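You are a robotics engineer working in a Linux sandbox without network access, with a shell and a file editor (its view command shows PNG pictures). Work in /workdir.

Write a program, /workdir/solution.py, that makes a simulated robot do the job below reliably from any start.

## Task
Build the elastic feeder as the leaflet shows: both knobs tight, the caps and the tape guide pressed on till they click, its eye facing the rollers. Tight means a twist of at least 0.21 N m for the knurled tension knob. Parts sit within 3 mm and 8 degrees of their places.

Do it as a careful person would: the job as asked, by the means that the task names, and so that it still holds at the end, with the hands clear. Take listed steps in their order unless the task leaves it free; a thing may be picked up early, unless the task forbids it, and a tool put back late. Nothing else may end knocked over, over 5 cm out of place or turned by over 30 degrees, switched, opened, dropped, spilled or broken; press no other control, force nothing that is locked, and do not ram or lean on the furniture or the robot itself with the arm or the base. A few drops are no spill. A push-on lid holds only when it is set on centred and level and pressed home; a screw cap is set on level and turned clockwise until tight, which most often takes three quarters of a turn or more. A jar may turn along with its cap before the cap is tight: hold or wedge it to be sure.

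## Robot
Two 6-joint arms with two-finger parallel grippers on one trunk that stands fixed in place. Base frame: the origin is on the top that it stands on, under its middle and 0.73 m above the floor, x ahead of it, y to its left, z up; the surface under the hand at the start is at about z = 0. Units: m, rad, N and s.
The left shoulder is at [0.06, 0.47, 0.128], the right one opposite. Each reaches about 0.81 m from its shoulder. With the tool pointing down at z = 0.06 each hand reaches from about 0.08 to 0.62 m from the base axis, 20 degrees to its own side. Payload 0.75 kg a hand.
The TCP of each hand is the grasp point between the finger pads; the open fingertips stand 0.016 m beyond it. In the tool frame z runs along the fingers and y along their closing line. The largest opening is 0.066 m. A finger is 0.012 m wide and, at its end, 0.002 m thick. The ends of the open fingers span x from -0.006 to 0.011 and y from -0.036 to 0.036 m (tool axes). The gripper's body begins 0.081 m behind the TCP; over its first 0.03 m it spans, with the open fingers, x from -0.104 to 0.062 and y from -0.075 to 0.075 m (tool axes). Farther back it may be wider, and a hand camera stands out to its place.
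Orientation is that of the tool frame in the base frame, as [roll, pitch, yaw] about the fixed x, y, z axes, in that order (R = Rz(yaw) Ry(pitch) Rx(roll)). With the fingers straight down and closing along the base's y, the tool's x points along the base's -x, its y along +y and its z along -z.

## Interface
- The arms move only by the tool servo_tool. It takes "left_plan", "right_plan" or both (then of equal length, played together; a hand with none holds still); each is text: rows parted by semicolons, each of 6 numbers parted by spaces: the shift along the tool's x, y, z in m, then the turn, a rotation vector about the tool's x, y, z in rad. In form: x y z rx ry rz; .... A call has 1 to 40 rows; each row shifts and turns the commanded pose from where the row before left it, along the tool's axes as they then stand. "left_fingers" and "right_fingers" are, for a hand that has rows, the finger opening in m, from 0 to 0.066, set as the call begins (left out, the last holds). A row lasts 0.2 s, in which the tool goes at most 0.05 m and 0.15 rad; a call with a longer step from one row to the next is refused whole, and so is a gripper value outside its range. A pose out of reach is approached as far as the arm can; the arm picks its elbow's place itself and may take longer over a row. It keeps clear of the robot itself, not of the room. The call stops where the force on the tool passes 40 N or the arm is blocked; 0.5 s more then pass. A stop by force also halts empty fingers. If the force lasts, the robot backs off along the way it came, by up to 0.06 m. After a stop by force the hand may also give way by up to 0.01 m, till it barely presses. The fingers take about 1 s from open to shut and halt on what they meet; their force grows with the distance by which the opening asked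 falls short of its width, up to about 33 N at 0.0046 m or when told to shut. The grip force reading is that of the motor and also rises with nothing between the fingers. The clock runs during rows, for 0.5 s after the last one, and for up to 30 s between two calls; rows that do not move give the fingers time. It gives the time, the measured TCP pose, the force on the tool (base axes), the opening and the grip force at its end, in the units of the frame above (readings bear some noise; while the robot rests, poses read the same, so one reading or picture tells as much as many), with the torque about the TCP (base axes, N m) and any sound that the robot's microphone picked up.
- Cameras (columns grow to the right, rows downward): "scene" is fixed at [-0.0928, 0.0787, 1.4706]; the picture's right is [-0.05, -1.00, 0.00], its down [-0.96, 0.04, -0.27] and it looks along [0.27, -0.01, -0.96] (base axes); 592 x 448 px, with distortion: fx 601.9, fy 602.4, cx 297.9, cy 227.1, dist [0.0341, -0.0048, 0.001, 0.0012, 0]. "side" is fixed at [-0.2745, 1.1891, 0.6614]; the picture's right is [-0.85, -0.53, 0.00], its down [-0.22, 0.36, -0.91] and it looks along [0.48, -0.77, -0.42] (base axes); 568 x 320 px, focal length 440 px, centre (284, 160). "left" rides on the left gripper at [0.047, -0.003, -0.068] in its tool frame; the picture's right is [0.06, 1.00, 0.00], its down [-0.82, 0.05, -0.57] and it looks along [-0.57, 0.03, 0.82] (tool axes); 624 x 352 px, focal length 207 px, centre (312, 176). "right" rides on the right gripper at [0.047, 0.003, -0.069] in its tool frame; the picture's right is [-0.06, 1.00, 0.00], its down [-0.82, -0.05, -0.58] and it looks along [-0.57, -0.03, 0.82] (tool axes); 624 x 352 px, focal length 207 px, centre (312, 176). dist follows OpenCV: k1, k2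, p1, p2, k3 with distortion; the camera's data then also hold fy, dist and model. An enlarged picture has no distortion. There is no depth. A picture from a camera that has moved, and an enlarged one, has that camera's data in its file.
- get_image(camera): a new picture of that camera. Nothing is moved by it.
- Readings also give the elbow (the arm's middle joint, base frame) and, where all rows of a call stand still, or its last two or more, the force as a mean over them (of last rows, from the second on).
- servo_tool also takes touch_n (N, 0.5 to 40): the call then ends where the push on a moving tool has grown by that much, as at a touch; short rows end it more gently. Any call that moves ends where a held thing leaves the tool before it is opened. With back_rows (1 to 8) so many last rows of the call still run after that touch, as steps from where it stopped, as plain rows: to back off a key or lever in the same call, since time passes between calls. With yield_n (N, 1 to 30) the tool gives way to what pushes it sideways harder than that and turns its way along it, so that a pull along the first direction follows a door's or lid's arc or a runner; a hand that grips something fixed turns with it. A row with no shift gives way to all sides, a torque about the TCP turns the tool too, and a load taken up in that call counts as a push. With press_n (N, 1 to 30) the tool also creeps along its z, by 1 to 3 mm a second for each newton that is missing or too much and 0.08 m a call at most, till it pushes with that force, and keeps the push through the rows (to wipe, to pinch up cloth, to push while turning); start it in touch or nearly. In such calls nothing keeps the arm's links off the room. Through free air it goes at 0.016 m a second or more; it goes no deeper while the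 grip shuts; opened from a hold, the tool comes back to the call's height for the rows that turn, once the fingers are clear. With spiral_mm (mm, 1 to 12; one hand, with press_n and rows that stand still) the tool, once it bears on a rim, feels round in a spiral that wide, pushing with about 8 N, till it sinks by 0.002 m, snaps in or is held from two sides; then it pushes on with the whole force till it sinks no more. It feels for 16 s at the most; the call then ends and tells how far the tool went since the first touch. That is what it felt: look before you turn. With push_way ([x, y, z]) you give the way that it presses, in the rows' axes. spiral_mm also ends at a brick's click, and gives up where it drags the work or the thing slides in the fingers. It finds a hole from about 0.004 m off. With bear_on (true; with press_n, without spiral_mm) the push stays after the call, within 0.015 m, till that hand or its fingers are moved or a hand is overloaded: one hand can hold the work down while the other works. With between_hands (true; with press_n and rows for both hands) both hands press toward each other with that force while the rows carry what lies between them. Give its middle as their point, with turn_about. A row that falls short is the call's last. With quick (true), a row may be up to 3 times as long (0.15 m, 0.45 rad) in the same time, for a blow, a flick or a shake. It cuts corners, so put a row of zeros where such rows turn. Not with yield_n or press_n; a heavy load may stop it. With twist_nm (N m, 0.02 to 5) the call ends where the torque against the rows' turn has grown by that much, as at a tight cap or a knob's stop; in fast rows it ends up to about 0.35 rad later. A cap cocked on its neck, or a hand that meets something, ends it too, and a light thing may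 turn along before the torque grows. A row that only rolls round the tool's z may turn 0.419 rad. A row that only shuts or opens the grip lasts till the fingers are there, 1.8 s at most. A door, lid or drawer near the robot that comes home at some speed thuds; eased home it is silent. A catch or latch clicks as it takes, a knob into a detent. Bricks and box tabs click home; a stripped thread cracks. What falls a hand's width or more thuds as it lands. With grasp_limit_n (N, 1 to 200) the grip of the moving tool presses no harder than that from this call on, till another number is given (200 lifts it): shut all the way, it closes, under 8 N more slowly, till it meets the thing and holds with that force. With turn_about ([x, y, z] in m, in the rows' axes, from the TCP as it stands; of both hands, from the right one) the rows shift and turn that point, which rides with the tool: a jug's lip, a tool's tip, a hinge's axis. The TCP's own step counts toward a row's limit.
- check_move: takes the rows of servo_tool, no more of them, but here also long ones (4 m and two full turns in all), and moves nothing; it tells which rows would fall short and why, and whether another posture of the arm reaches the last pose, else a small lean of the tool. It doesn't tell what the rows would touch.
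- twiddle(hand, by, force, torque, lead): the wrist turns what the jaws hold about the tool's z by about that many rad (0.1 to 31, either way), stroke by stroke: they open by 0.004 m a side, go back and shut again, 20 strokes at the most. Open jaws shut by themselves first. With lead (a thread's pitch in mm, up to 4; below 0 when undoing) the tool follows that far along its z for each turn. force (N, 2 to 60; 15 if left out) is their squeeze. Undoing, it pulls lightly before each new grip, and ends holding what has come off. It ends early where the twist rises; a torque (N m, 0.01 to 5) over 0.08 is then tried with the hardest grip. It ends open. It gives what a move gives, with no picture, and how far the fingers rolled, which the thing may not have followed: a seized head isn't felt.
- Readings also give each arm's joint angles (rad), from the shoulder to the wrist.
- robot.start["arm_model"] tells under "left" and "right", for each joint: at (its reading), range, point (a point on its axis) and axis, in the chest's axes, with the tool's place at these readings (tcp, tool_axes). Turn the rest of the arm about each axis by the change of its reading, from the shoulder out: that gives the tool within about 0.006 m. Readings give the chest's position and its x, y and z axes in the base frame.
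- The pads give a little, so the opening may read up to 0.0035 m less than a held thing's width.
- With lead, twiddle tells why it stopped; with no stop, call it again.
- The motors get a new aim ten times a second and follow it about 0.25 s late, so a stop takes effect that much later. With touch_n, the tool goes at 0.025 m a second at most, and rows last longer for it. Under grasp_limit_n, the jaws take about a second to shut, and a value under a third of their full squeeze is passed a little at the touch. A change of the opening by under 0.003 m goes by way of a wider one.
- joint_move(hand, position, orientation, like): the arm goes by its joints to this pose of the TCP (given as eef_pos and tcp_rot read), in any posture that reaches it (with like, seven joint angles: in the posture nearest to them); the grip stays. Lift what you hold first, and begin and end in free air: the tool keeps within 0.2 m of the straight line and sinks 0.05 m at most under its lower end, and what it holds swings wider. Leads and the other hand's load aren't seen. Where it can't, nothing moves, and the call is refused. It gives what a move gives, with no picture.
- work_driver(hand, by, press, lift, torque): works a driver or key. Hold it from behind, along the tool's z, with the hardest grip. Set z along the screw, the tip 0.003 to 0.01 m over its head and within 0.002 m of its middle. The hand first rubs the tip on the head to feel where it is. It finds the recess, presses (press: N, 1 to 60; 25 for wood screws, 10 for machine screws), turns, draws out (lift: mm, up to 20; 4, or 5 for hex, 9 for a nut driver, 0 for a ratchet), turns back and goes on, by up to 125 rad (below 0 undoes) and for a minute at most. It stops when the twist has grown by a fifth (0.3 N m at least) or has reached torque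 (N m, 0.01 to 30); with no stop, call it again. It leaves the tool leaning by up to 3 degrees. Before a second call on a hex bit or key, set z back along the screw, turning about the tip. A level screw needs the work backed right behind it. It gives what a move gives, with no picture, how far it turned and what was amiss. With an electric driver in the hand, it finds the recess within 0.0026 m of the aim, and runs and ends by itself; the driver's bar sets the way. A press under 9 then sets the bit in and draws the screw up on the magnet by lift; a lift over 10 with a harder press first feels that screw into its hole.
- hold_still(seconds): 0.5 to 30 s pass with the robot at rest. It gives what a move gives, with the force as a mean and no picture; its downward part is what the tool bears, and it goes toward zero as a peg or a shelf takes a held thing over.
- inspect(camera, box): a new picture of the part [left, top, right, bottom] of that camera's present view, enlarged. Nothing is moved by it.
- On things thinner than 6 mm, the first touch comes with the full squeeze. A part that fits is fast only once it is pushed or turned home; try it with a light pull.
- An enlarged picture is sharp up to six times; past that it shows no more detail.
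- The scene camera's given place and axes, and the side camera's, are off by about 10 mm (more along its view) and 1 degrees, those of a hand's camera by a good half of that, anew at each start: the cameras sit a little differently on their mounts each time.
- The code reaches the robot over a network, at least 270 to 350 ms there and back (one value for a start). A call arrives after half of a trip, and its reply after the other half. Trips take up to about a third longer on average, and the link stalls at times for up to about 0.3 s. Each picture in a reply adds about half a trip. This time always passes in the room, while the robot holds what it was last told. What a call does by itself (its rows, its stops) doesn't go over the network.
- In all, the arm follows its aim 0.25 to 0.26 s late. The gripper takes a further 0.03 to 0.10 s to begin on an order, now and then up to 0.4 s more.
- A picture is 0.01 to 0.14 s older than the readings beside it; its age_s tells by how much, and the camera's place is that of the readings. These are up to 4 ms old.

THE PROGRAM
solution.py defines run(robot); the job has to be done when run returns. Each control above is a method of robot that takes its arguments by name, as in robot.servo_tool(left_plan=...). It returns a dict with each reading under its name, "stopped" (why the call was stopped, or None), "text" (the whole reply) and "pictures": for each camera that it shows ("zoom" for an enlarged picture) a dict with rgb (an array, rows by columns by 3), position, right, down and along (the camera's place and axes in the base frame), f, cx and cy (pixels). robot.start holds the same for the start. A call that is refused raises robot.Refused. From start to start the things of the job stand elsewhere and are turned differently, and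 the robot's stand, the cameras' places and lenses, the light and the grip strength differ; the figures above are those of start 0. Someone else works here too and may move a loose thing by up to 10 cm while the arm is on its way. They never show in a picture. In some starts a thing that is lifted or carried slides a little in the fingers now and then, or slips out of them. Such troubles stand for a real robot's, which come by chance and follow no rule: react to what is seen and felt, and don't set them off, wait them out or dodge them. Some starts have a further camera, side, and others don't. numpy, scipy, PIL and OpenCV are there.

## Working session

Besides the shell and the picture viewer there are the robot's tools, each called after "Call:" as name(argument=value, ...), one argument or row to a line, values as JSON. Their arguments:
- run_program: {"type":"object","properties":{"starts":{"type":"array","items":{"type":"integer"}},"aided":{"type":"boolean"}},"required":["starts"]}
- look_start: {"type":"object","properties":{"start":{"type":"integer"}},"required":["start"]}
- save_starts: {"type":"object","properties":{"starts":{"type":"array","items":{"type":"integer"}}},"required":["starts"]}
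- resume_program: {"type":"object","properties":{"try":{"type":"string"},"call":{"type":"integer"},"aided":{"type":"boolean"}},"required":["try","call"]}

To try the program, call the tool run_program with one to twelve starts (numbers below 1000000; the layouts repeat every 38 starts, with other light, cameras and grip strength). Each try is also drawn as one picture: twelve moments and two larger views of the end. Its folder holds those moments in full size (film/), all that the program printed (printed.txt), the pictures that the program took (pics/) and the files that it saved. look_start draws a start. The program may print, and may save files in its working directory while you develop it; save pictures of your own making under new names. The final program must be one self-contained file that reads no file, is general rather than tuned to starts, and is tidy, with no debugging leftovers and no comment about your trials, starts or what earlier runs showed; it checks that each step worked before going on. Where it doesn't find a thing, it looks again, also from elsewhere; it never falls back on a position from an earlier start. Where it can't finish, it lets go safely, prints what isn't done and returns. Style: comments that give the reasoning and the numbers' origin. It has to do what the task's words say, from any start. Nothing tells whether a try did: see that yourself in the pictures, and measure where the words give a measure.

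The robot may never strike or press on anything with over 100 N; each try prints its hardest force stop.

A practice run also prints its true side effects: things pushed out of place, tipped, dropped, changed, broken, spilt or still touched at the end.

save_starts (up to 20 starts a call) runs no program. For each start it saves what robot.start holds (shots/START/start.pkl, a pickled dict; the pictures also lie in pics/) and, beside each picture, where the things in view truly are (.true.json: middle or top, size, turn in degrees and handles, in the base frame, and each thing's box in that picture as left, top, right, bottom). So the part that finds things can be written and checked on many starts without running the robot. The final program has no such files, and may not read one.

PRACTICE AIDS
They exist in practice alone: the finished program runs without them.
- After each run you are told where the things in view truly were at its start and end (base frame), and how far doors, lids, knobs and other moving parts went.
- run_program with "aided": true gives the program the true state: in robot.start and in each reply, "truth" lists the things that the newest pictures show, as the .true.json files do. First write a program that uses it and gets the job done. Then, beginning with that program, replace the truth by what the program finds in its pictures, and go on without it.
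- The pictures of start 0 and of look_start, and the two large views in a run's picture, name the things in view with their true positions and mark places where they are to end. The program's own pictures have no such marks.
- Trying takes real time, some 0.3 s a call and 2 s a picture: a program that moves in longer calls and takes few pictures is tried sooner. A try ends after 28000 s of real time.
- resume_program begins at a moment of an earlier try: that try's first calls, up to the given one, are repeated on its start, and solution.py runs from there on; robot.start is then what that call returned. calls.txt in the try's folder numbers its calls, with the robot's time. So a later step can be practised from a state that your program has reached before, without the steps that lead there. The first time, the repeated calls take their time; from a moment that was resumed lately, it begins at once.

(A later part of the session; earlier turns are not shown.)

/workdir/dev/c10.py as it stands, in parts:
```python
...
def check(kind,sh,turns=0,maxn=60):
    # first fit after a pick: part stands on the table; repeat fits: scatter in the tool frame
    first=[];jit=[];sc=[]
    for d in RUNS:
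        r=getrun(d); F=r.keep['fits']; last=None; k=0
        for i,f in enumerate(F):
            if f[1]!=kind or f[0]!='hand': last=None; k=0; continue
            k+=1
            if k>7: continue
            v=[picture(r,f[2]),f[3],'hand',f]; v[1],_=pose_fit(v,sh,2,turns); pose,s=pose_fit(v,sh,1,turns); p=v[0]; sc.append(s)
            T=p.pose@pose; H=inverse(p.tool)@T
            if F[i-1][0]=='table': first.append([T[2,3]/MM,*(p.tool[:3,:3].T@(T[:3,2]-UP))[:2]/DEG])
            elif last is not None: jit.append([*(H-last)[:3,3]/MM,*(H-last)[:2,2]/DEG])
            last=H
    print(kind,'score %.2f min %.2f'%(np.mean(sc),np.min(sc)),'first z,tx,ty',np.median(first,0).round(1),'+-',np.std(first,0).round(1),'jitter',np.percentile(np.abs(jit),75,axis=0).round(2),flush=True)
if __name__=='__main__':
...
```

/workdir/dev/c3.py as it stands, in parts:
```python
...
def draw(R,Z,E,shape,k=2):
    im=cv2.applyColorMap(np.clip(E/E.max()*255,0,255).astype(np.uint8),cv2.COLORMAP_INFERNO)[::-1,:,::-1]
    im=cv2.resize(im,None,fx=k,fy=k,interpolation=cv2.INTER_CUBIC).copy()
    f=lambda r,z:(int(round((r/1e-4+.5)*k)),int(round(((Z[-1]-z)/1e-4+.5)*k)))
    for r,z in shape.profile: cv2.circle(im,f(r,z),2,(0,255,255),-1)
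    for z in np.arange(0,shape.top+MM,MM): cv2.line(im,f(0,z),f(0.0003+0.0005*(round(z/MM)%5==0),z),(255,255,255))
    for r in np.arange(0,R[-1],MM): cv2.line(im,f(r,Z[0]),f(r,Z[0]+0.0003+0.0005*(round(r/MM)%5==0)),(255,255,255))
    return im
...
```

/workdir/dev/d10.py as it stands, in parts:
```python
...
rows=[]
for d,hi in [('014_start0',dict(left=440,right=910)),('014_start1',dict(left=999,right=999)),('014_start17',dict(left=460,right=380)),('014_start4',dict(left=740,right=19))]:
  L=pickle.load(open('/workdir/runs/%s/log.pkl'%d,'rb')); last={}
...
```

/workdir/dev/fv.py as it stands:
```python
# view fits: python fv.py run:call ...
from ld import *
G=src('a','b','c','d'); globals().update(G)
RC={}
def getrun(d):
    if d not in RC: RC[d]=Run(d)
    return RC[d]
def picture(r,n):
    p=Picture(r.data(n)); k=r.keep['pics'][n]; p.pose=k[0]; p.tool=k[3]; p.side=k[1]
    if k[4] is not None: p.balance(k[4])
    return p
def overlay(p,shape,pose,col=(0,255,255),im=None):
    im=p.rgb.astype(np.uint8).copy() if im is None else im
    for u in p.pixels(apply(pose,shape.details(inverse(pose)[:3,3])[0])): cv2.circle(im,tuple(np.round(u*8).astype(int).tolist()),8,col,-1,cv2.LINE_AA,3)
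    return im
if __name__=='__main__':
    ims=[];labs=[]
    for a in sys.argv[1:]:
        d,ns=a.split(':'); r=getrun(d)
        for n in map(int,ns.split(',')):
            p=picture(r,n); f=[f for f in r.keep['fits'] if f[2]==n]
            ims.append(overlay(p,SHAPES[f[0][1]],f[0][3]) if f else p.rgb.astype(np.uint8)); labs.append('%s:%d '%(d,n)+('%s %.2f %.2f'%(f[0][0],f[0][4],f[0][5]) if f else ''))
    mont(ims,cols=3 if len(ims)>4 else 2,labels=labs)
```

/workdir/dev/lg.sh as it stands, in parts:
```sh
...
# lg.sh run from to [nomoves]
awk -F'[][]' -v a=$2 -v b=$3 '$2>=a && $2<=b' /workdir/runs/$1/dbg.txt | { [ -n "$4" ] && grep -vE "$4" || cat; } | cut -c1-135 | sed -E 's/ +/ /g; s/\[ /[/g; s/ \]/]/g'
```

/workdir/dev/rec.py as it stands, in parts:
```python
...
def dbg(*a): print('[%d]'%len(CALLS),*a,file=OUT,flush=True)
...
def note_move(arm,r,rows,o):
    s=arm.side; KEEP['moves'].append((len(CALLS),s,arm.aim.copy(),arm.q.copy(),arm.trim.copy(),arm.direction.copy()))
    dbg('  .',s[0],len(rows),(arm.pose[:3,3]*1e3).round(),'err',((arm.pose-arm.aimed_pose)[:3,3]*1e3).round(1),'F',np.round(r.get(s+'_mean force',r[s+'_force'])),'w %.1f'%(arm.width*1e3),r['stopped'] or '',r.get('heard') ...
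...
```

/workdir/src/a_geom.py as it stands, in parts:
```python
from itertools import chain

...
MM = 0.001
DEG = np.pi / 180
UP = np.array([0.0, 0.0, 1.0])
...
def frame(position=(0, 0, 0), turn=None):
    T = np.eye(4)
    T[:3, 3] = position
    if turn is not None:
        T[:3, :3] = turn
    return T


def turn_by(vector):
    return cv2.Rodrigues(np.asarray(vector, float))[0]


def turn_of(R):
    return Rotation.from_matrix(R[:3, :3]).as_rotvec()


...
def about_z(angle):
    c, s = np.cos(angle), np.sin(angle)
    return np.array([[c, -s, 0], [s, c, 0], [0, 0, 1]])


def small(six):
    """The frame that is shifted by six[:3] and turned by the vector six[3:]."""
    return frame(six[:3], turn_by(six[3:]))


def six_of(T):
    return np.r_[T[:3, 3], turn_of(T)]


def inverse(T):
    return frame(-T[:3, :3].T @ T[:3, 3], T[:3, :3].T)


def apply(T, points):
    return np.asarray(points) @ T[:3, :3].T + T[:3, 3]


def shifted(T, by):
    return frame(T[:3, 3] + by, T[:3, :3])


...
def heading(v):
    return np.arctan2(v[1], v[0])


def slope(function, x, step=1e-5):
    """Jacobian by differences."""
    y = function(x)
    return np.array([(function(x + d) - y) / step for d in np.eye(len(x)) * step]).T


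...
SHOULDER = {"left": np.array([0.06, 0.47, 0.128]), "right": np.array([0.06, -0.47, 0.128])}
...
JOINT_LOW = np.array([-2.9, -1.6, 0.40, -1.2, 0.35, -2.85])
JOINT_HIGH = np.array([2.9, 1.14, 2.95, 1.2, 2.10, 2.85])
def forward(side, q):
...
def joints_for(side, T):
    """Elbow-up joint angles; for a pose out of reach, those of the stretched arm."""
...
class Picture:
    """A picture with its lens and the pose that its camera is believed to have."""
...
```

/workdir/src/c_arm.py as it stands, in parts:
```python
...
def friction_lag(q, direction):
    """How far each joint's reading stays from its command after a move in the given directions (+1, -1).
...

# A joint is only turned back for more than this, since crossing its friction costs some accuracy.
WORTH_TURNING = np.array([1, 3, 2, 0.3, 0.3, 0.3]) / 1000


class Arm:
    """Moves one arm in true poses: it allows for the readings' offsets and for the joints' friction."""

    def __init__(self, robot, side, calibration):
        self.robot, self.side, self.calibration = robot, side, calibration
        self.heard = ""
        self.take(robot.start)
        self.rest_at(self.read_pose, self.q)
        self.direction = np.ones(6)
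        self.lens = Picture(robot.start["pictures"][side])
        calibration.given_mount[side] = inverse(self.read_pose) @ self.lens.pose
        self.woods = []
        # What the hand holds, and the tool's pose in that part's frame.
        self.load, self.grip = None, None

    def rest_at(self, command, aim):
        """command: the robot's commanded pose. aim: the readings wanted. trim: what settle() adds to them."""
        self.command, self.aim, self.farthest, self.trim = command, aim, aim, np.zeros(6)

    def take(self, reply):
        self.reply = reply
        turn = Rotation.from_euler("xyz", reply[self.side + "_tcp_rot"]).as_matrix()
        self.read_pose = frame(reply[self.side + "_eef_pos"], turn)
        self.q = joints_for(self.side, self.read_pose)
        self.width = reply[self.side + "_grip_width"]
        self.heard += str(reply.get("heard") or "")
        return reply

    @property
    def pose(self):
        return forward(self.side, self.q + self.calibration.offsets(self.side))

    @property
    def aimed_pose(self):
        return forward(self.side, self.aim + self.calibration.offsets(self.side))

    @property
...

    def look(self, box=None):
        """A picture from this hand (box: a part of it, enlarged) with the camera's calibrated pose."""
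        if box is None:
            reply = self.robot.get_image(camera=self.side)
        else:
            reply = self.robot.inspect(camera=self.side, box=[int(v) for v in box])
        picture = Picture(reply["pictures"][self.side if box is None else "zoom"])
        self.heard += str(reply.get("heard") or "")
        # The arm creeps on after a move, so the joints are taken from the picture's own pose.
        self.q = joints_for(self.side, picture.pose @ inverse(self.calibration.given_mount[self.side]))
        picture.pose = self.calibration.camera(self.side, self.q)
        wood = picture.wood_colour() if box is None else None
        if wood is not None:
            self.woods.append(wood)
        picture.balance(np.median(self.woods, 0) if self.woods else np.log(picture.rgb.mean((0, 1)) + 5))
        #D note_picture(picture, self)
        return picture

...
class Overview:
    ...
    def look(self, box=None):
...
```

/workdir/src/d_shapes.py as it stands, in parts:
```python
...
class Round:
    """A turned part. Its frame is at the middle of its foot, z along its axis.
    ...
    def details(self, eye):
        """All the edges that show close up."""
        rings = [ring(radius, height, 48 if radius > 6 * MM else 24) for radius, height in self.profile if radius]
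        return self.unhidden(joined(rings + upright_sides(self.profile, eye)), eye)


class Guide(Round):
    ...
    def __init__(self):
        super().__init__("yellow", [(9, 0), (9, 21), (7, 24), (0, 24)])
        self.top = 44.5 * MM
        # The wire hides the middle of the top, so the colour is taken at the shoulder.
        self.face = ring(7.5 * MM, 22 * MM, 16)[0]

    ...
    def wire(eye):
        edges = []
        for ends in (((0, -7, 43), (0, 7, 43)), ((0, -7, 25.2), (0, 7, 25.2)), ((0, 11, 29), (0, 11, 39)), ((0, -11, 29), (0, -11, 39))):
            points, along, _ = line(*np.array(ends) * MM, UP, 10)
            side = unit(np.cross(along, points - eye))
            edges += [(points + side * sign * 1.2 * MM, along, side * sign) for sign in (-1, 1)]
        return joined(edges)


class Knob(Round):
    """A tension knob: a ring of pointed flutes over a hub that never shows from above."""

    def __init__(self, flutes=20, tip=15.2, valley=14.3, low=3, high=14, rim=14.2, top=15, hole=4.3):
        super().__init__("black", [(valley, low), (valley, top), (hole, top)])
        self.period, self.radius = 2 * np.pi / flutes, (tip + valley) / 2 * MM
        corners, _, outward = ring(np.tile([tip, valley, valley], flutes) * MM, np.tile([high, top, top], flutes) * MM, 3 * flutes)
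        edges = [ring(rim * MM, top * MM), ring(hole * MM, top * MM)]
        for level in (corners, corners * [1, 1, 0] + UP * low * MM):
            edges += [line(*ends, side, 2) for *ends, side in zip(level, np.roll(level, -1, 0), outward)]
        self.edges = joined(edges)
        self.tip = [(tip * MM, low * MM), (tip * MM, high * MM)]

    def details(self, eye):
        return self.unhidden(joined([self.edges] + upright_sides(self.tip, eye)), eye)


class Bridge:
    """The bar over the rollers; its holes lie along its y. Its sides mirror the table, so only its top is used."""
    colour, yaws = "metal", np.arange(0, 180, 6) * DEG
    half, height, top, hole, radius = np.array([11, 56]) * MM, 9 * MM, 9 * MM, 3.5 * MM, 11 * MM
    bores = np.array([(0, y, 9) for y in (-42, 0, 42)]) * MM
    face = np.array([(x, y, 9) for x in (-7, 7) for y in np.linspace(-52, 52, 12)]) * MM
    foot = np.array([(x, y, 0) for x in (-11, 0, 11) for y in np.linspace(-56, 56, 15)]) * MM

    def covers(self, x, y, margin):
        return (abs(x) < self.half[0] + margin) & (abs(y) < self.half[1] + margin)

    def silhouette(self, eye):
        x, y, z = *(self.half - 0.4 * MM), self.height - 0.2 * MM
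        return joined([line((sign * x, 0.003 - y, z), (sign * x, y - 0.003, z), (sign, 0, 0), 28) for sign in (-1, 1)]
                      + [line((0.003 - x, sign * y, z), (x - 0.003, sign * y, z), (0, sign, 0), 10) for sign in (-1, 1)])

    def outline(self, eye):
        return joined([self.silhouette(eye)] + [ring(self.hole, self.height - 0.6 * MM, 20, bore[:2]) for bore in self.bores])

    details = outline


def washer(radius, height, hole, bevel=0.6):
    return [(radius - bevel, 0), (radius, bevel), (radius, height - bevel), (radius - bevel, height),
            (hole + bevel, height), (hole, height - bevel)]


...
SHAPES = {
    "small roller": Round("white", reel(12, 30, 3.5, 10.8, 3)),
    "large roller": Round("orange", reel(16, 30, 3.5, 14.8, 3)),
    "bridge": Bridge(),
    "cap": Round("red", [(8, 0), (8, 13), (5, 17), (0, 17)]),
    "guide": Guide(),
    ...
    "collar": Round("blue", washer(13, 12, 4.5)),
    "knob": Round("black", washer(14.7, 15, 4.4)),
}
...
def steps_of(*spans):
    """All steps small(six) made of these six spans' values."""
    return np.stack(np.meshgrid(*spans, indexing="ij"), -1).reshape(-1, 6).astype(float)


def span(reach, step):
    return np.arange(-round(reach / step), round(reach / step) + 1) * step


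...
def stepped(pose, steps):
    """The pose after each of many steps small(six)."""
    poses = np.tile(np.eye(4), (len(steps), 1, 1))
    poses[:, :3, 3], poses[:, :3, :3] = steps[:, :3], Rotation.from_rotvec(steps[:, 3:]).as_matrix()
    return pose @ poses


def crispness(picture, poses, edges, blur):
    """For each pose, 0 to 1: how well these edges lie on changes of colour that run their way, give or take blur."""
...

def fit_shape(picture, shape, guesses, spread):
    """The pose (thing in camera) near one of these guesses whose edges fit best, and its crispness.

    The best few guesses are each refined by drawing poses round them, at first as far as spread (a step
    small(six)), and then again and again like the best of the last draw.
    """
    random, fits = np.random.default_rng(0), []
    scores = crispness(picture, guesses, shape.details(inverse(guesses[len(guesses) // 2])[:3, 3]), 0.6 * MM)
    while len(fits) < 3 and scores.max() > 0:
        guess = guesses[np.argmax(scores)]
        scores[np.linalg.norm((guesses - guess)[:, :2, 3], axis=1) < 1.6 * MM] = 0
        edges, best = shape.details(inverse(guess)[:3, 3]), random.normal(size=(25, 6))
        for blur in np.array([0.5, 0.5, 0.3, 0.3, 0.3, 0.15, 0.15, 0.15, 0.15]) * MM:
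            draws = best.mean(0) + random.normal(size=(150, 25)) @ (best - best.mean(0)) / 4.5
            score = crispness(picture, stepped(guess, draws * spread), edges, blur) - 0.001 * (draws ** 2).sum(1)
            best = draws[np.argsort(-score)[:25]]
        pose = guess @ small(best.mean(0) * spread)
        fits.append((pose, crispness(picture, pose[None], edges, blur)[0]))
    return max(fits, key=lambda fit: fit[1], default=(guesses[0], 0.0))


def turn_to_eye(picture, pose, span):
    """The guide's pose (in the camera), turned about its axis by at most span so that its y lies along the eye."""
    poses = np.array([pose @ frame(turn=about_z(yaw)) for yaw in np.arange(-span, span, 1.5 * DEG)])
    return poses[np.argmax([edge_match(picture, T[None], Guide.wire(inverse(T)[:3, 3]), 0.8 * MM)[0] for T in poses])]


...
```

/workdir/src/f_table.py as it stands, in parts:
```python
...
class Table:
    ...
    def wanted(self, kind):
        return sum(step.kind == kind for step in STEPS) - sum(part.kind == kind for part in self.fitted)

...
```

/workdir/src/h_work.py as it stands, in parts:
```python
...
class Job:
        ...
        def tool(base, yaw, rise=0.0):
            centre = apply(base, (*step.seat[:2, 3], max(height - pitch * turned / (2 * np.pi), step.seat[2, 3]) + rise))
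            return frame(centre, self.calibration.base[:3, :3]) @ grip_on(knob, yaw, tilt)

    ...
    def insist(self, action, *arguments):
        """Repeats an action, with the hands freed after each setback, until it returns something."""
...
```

```bash
cd /workdir && rm -rf src_v1 && cp -r src src_v2
python - <<'EOF'
import re
p='src/c_arm.py'; s=open(p).read()
a=s.index('# A joint is only turned back'); b=s.index('    def look(self, box=None):\n        """A picture from this hand')
new='''# A joint is only turned back for more than this, since crossing its friction costs some accuracy.
WORTH_TURNING = np.array([1, 3, 2, 0.3, 0.3, 0.3]) / 1000
# The joints' stiffness in N m per rad, from pressing on the base and on a tight knob.
STIFFNESS = np.array([61, 320, 280, 111, 53, 15])


class Arm:
    """Moves one arm in true poses: it allows for the readings' offsets and for the joints' friction.

    aim: the joint readings wanted. command: the robot's commanded pose, which the rows shift.
    trim: what this arm has been found to need on top of that (outward, sideways, up, roll).
    """

    def __init__(self, robot, side, calibration):
        self.robot, self.side, self.calibration = robot, side, calibration
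        # The arm model holds the start pose without the readings' noise.
        model = robot.start["arm_model"][side]
        start = frame(SHOULDER[side] + np.subtract(model["tcp"], model["point"][1]), np.transpose(model["tool_axes"]))
        self.zeros = joints_for(side, start) - self.counted(model["at"])
        self.lens = Picture(robot.start["pictures"][side])
        calibration.given_mount[side] = inverse(start) @ self.lens.pose
        self.sounds, self.woods = [], []
        self.direction, self.trim = np.ones(6), np.zeros(4)
        self.take(robot.start)
        self.lose_track()
        # What the hand holds, and the tool's pose in that part's frame.
        self.load, self.grip = None, None

    def counted(self, angles):
        """The third reading stands for no joint, and the left arm counts its waist and rolls the other way."""
        return np.delete(angles, 2) * ([-1, 1, 1, -1, 1, -1] if self.side == "left" else 1)

    def take(self, reply):
        self.reply, self.width = reply, reply[self.side + "_grip_width"]
        read = frame(reply[self.side + "_eef_pos"], Rotation.from_euler("xyz", reply[self.side + "_tcp_rot"]).as_matrix())
        # Pose and joints are about equally noisy, 0.3 mm at the hand.
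        self.q = (joints_for(self.side, read) + self.counted(reply[self.side + "_joint angles"]) + self.zeros) / 2
        self.sounds += re.findall("snap|pop", str(reply.get("heard")))
        self.hitch = reply.get("stopped") or "out of reach" in reply["text"] and "a pose was out of reach"

    def lose_track(self):
        """After a hitch the robot commands about the measured pose, but may have backed off by a centimetre."""
        self.aim = self.farthest = self.q
        self.command, self.lost, self.landed = self.command_for(self.q), True, False

    @property
    def pose(self):
        return forward(self.side, self.q + self.calibration.offsets(self.side))

    @property
    def aimed_pose(self):
        return forward(self.side, self.aim + self.calibration.offsets(self.side))

    @property
    def twist(self):
        """The torque about the tool's z, which is the wrist motor's own and has little friction in it."""
        return abs(forward(self.side, self.q)[:3, 2] @ self.reply[self.side + "_torque"])

    def readings_at(self, pose):
        return joints_for(self.side, pose) - self.calibration.offsets(self.side)

    def reaches(self, pose):
        q = self.readings_at(pose)
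        return bool((q > JOINT_LOW).all() and (q < JOINT_HIGH).all())

    def command_for(self, aim):
        """The pose to command so that the joints come to rest at these readings."""
        command = forward(self.side, aim - friction_lag(aim, self.direction) + np.r_[np.zeros(5), self.trim[3]])
        return shifted(command, about_z(aim[0]) @ self.trim[:3])

    def path_through(self, poses, step, start=None):
        """Joint readings along straight lines through the poses; the wrist rolls the way that its range allows."""
        path, offsets = [self.aim if start is None else start], self.calibration.offsets(self.side)
        for pose in poses:
            first, last = path[-1], self.readings_at(pose)
            origin = forward(self.side, first + offsets)[:3, 3]
            count = int(max(np.linalg.norm(pose[:3, 3] - origin) / step, abs(last - first).max() / 0.11)) + 1
            for share in np.arange(1, count + 1) / count:
                between = forward(self.side, first + (last - first) * share + offsets)
                between[:3, 3] = origin + (pose[:3, 3] - origin) * share
                path.append(np.clip(self.readings_at(between), JOINT_LOW - 0.04, JOINT_HIGH + 0.04))
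        return path[1:]

    def follow(self, path, fingers=None, rest=0, **options):
        """Plays a path of joint readings, each commanded ahead by its friction."""
        rows, self.landed = [], False
        for self.aim in path:
            onward = (self.aim - self.farthest) * self.direction
            self.farthest = np.where((onward > 0) | (onward < -WORTH_TURNING), self.aim, self.farthest)
            self.direction = np.where(onward < -WORTH_TURNING, -self.direction, self.direction)
            rows += self.rows_to(self.command_for(self.aim))
        self.play(rows + [np.zeros(6)] * rest, fingers, **options)

    def rows_to(self, command):
        step = six_of(inverse(self.command) @ command)
        count = int(max(np.linalg.norm(step[:3]) / 0.049, np.linalg.norm(step[3:]) / 0.149)) + 1
        if abs(step[:5]).max() < 2e-5:
            # A row that only rolls may be longer.
            step[:5], count = 0, int(abs(step[5]) / 0.41) + 1
        self.command = command
        return [np.r_[turn_by(step[3:] * k / count).T @ step[:3], step[3:]] / count for k in range(count)]

    def play(self, rows, fingers=None, **options):
        if fingers is not None:
            options[self.side + "_fingers"] = float(np.clip(fingers, 0, 0.066))
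        for first in range(0, len(rows), 40):
            plan = "; ".join(" ".join("%.6f" % v for v in row) for row in rows[first:first + 40])
            self.take(self.robot.servo_tool(**{self.side + "_plan": plan}, **options))
            #D note_move(self, self.reply, rows, options)
            if self.hitch:
                return self.lose_track()

    def go(self, pose, step=0.03, **options):
        self.follow(self.path_through([pose], step), **options)

    def set_fingers(self, opening):
        """Opens or shuts on the spot; five still rows give the fingers their second."""
        self.play([np.zeros(6)] * 5, opening)

    def push(self, force):
        """Leans on what is under the hand. Each joint aims past by its share, so no force goes sideways."""
        lever = slope(lambda q: forward(self.side, q + self.calibration.offsets(self.side))[2, 3:], self.aim)[0]
        rows = [self.rows_to(self.command_for(self.aim - share * force * lever / STIFFNESS)) for share in (0.6, 0.8, 1)]
        self.play(sum(rows, []) + [np.zeros(6)] * 3)

    def ease(self):
        """Takes a push off by aiming at the height reached, with no joint turning back: that could pull."""
        self.farthest = self.readings_at(shifted(self.aimed_pose, UP * (self.pose - self.aimed_pose)[2, 3]))
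        self.follow([self.farthest], rest=1)

    def miss(self, pose):
        """What the hand lacks to be at pose, in the trim's terms; it is taken at the foot of a held part."""
        point = inverse(self.grip)[:3, 3] if self.load else np.zeros(3)
        return np.r_[about_z(-self.aim[0]) @ (apply(pose, point) - apply(self.pose, point)), turn_of(inverse(self.pose) @ pose)[2]]

    def land(self, pose, way=(), fingers=None):
        """Comes to pose from above and from one side, always alike: then the hand stops within 0.3 mm of where
        it stopped before, while small corrections on the spot get lost in the joints' friction and play."""
        above = shifted(pose, about_z(heading(pose[:3, 3] - SHOULDER[self.side])) @ [0, -4 * MM, 9 * MM])
        path = self.path_through([*way, above, above], 0.03)
        self.follow(path + self.path_through([pose], 3.4 * MM, path[-1]), fingers, rest=1)
        self.landed = not self.hitch
        # The shoulder sinks while it waits, so the height is learnt at once.
        self.trim[2] = np.clip(self.trim[2] + 0.8 * self.landed * self.miss(self.aimed_pose)[2], -0.012, 0.012)

    def settle(self, pose, within, tries):
        """Lands at pose, each time mending the last miss, until it is within that much; returns whether it moved."""
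        for attempt in range(tries):
            outward, sideways, up, roll = self.miss(pose)
            # The roll counts as a length at the bridge's outer holes.
            if np.linalg.norm([outward, sideways, roll * 0.02]) < within and abs(up) < 2.5 * MM \\
                    and np.linalg.norm(turn_of(inverse(self.pose) @ pose)) < 2 * DEG or attempt and self.hitch:
                return attempt > 0
            self.trim = np.clip(self.trim + self.landed * self.miss(self.aimed_pose) * [0.9, 0.9, 0, 0.9], -0.02, 0.02)
            self.land(pose)
        return True

    def sink(self, pose):
        """Goes straight down to pose from a landing above it, and on if it stops short."""
        self.go(pose, step=0.006, rest=1)
        if not self.hitch and -6 * MM < self.miss(pose)[2] < -1 * MM:
            self.go(shifted(pose, UP * self.miss(pose)[2]), rest=1)

    def jump(self, pose):
        """Goes by the joints to pose. This also makes the robot's commanded pose known again."""
        self.aim = self.farthest = np.clip(self.readings_at(pose), JOINT_LOW, JOINT_HIGH)
        self.direction = np.where(self.aim > self.q, 1, -1)
        command = self.command_for(self.aim)
        self.take(self.robot.joint_move(hand=self.side, position=command[:3, 3].tolist(),
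                                        orientation=Rotation.from_matrix(command[:3, :3]).as_euler("xyz").tolist(),
                                        like=np.insert(self.counted(np.insert(self.aim, 2, 0)), 2, 0).tolist()))
        self.command, self.lost, self.landed = command, False, False
        if self.hitch:
            self.lose_track()

'''
s=s[:a]+new+s[b:]
s=s.replace('''        self.heard += str(reply.get("heard") or "")\n''','')
open(p,'w').write(s)

p='src/a_geom.py'; s=open(p).read()
s=s.replace("from itertools import chain","import re\nfrom itertools import chain")
open(p,'w').write(s)

p='src/d_shapes.py'; s=open(p).read()
a=s.index('class Knob(Round)'); b=s.index('class Bridge:'); s=s[:a]+s[b:]
s=s.replace('[(9, 0), (9, 21), (7, 24), (0, 24)]','[(9, 0), (9, 15.5), (9, 21.5), (7, 24.2), (0, 24.2)]')
s=s.replace('((0, -7, 43), (0, 7, 43))','((0, -7, 42.6), (0, 7, 42.6))')
s=s.replace('Round("black", washer(14.7, 15, 4.4)),','Round("black", [(14.9, 3.7), (14.55, 15), (4.4, 15)]),  # its narrow hub never shows from above')
a=s.index('def fit_shape('); b=s.index('def turn_to_eye(')
s=s[:a]+'''def fit_shape(picture, shape, expected, steps, spread, pivot=np.eye(4)):
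    """The pose (thing in camera) near the expected one whose edges fit best, and its crispness.

    Poses are steps small(six) about pivot, a frame on the thing. The best few of the given steps are each refined
    by drawing others round them, again and again like the best of the last draw. A step beyond its likely spread
    costs a little score: one picture tells depth and lean poorly, so these stay unless the edges insist.
    """
    def poses(six):
        return stepped(expected @ pivot, six) @ inverse(pivot)

    def merit(six, edges, blur):
        return crispness(picture, poses(six), edges, blur) - 0.015 * np.log1p((six / spread) ** 2).sum(1)

    random, fits, spread = np.random.default_rng(0), [], np.maximum(spread, 1e-6)
    scores = merit(steps, shape.details(inverse(expected)[:3, 3]), 0.6 * MM)
    while len(fits) < 3 and scores.max() > 0:
        first = steps[np.argmax(scores)]
        scores[np.linalg.norm((poses(steps) - poses(first[None]))[:, :2, 3], axis=1) < 1.6 * MM] = 0
        edges = shape.details(inverse(poses(first[None])[0])[:3, 3])
        best = first + random.normal(size=(25, 6)) * np.minimum(spread, [0.7 * MM] * 3 + [0.02] * 3)
        for blur in np.array([0.5, 0.5, 0.3, 0.3, 0.3, 0.15, 0.15, 0.15, 0.15]) * MM:
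            draws = best.mean(0) + random.normal(size=(150, 25)) @ (best - best.mean(0)) / 4.5
            best = draws[np.argsort(-merit(draws, edges, blur))[:25]]
        step = best.mean(0)[None]
        fits.append((merit(step, edges, blur)[0], poses(step)[0], crispness(picture, poses(step), edges, blur)[0]))
    return max(fits, key=lambda fit: fit[0], default=(0, expected, 0.0))[1:]


'''+s[b:]
open(p,'w').write(s)
EOF
cat > dev/d11.py <<'EOF'
# replay measure -> see_load chains of run 014 with the new fit; ground truth: the part's miss once it is threaded
from fv import *
def chain_test(kinds,runs=('014_start0','014_start1','014_start4','014_start17')):
  for kind in kinds:
    sh=SHAPES[kind]; out=[]; jit=[]; sc=[]; zs=[]
    for d in runs:
        r=getrun(d); F=r.keep['fits']; grip=None; k=0; calls={int(l[1:l.index(']')]):l for l in open(r.d+'/dbg.txt') if 'offset' in l}
        for i,f in enumerate(F):
            if f[1]!=kind: grip=None; continue
            p=picture(r,f[2]); tool=inverse(p.pose)@p.tool
            if f[0]=='table' and f[4]>.3:
                W=p.pose@f[3]; E=frame((*W[:2,3],world[2,3] if F[i-1][0]=='table' and F[i-1][1]==kind else 0),about_z(heading(W[:,0])))
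                pose,s=fit_shape(p,sh,inverse(p.pose)@E,steps_of(span(2*MM,MM),span(2*MM,MM),0,0,0,0),[.02,.02,.8*MM,.002,.002,.2*(kind=='bridge')])
                W=p.pose@pose; world=frame(W[:3,3],about_z(heading(W[:,0]))); grip=None; k=0; zs.append(W[2,3]/MM)
            elif f[0]=='hand' and (k==0 and F[i-1][0]=='table' or grip is not None) and k<8:
                first=k==0; k+=1
                if first: grip=inverse(world)@p.tool
                pads=grip@frame((0,0,8*MM))
                spread=[1*MM,2*MM,.6*MM,.01,.015,.03*(kind=='bridge')] if first else [.4*MM,.4*MM,1*MM,.008,.015,.01*(kind=='bridge')]
                pose,s=fit_shape(p,sh,tool@inverse(grip),steps_of(span(2*MM,MM),span(2*MM,MM),span(2*MM,MM),0,span(3*DEG,3*DEG),0),spread,pads)
                old=inverse(grip); grip=inverse(pose)@tool; new=inverse(grip); sc.append(s)
                if not first: jit.append([*(new-old)[:3,3]/MM,*(new-old)[:2,2]/DEG])
                else: g0=new; out.append([*(new-old)[:3,3]/MM])
                drift=(new-g0)[:3,3]/MM
                if VERB: print(d[9:],f[2],(new[:3,3]/MM).round(1),(new[:2,2]/DEG).round(1),'%.2f'%s)
    print(kind,'table z %.1f+-%.1f'%(np.mean(zs),np.std(zs)),'score %.2f min %.2f'%(np.mean(sc),np.min(sc)),'first',np.mean(out,0).round(1),np.std(out,0).round(1),'jitter75',np.percentile(np.abs(jit),75,axis=0).round(2),flush=True)
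VERB=len(sys.argv)>1
chain_test(sys.argv[1:] or list(SHAPES))
EOF
cd dev && (python d11.py guide > /tmp/g.txt & python d11.py knob > /tmp/k.txt; wait); paste /tmp/g.txt /tmp/k.txt | cut -c1-220 | awk 'NR<=26'; tail -1 /tmp/k.txt
```

```text
0 265 [ 1.7 -0.4 19.9] [ 0.9 -0.6] 0.55	0 711 [ 3.5 -0.7 20.5] [-26.4   0.9] 0.55
0 267 [ 1.6 -0.7 19.9] [ 0.6 -0.6] 0.54	0 713 [ 2.9 -0.9 21. ] [-26.5   1. ] 0.52
0 271 [ 1.4 -0.8 20.3] [ 0.3 -0.5] 0.54	0 714 [ 2.7 -0.8 21.3] [-26.6   1. ] 0.60
0 275 [ 1.3 -0.4 20.3] [-0.1 -0.2] 0.56	0 717 [ 2.1 -0.7 22. ] [-26.4   1.1] 0.64
0 279 [ 1.3 -0.6 20.7] [ 0.  -0.2] 0.58	0 718 [ 2.  -0.7 22.2] [-26.4   1.1] 0.67
0 283 [ 1.3 -0.7 20.6] [ 0.3 -0.2] 0.55	0 722 [ 1.9 -0.7 22.3] [-26.5   1. ] 0.65
0 287 [ 1.2 -0.4 20.6] [ 0.  -0.1] 0.56	0 723 [ 1.8 -0.6 22.4] [-26.3   0.9] 0.65
4 350 [ 2.2  0.8 20.3] [-0.4 -0.2] 0.54	0 728 [ 1.7 -0.7 22.6] [-26.4   0.9] 0.64
4 352 [ 2.2  0.9 20.3] [-0.6 -0.1] 0.51	0 818 [ 5.  -0.3 18.1] [-26.3   1. ] 0.56
4 356 [ 2.3  0.8 20.4] [-0.7  0. ] 0.57	0 820 [ 2.9 -0.7 20.7] [-26.4   1. ] 0.70
4 360 [ 2.3  0.8 20.6] [-0.8 -0. ] 0.56	0 821 [ 2.9 -0.7 20.7] [-26.5   1.1] 0.68
4 365 [ 2.3  0.8 20.7] [-0.9  0.1] 0.56	0 825 [ 2.7 -0.7 20.9] [-26.3   0.9] 0.70
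4 369 [ 2.5  0.8 20.6] [-0.9  0.3] 0.54	0 826 [ 2.7 -0.6 20.8] [-26.4   0.8] 0.66
4 374 [ 2.6  0.8 19.5] [-1.7  0.2] 0.55	0 829 [ 2.7 -0.6 21.1] [-26.4   0.6] 0.69
4 377 [ 2.7  1.  19.7] [-2.   0.2] 0.55	0 830 [ 2.6 -0.6 21. ] [-26.3   0.6] 0.70
17 333 [ 0.3 -0.2 16. ] [0.1 0.7] 0.55	0 834 [ 2.6 -0.6 21.1] [-26.1   0.5] 0.70
17 335 [-0.  -0.3 16.2] [0.3 0.6] 0.53	0 928 [ 3.3 -0.4 19.5] [-26.6   0.4] 0.61
17 340 [-0.2 -0.2 16.8] [0.2 0.6] 0.51	0 930 [ 2.1 -0.5 20.9] [-26.5   0.2] 0.66
17 345 [-0.3 -0.1 17. ] [0.1 0.5] 0.51	0 934 [ 1.9 -0.6 21.4] [-26.4   0.2] 0.69
17 350 [-0.4 -0.2 17.1] [0.1 0.4] 0.50	0 937 [ 0.5 -0.5 21.8] [-31.2   0.1] 0.59
17 355 [-0.5 -0.2 17.4] [-0.   0.3] 0.53	0 940 [ 0.6 -0.6 22.1] [-33.5   0.2] 0.70
17 361 [-0.1 -0.1 16.3] [-2.   0.4] 0.52	0 945 [ 0.5 -0.7 22.5] [-33.6   0.1] 0.70
17 364 [-0.1 -0.  16.3] [-2.2  0.4] 0.58	0 950 [ 0.5 -0.7 22.7] [-33.7   0.2] 0.72
guide table z 0.3+-0.2 score 0.54 min 0.50 first [ 0.2 -0.3 -0.1] [0.5 1.1 0.6] jitter75 [0.15 0.14 0.3  0.28 0.12]	0 954 [ 0.4 -0.7 22.8] [-33.6   0.1] 0.69
	4 741 [ 7.   1.  22.6] [-26.6  -0.1] 0.63
	4 742 [ 7.2  1.  22.4] [-26.6  -0.2] 0.63
knob table z 0.1+-0.7 score 0.64 min 0.49 first [-0.1 -0.9  0.3] [0.2 1.8 0.2] jitter75 [0.19 0.09 0.38 0.17 0.09]
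```

```bash
cd /workdir; ls; ls src src_v2 dev; wc -l src/*; cat dev/build.py
```

```text
dbg.txt
dev
pics
runs
shots
solution.py
src
src_v2
start0
t_lay.py
t_lay2.py
dev:
a1.py
a10.py
a11.py
a2.py
a3.py
a4.py
a5.py
a6.py
a7.py
a8.py
a9.py
b1.py
b2.py
b3.py
b4.py
b5.py
b6.py
b7.py
b8.py
b9.py
build.py
c1.py
c10.py
c2.py
c3.py
c4.py
c5.py
c6.py
c7.py
c8.py
c9.py
d1.py
d10.py
d11.py
d2.py
d3.py
d4.py
d5.py
d6.py
d7.py
d8.py
d9.py
e1.py
e2.py
e3.py
e4.py
e5.py
e6.py
e7.py
e8.py
e9.py
fv.py
jl.py
jl2.py
ld.py
lg.sh
lib0.py
mont.py
rec.py
solution_014.py
st.py
sv.py

src:
a_geom.py
b_base.py
c_arm.py
d_shapes.py
e_find.py
f_table.py
g_plan.py
h_work.py

src_v2:
a_geom.py
b_base.py
c_arm.py
d_shapes.py
e_find.py
f_table.py
g_plan.py
h_work.py
  232 src/a_geom.py
   64 src/b_base.py
  329 src/c_arm.py
  249 src/d_shapes.py
  100 src/e_find.py
  206 src/f_table.py
  183 src/g_plan.py
  500 src/h_work.py
 1863 total
import glob,re,sys
s=''.join(open(f).read() for f in sorted(glob.glob('/workdir/src/*.py')))
if sys.argv[1:]==['final']: s=re.sub(r'(?m)^ *#D .*\n','',s)
else: s=re.sub(r'(?m)^( *)#D ',r'\1',s)+''.join(open(f).read() for f in sys.argv[1:])+open('/workdir/dev/rec.py').read()
compile(s,'solution.py','exec'); open('/workdir/solution.py','w').write(s); print(s.count('\n'),'lines')
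```

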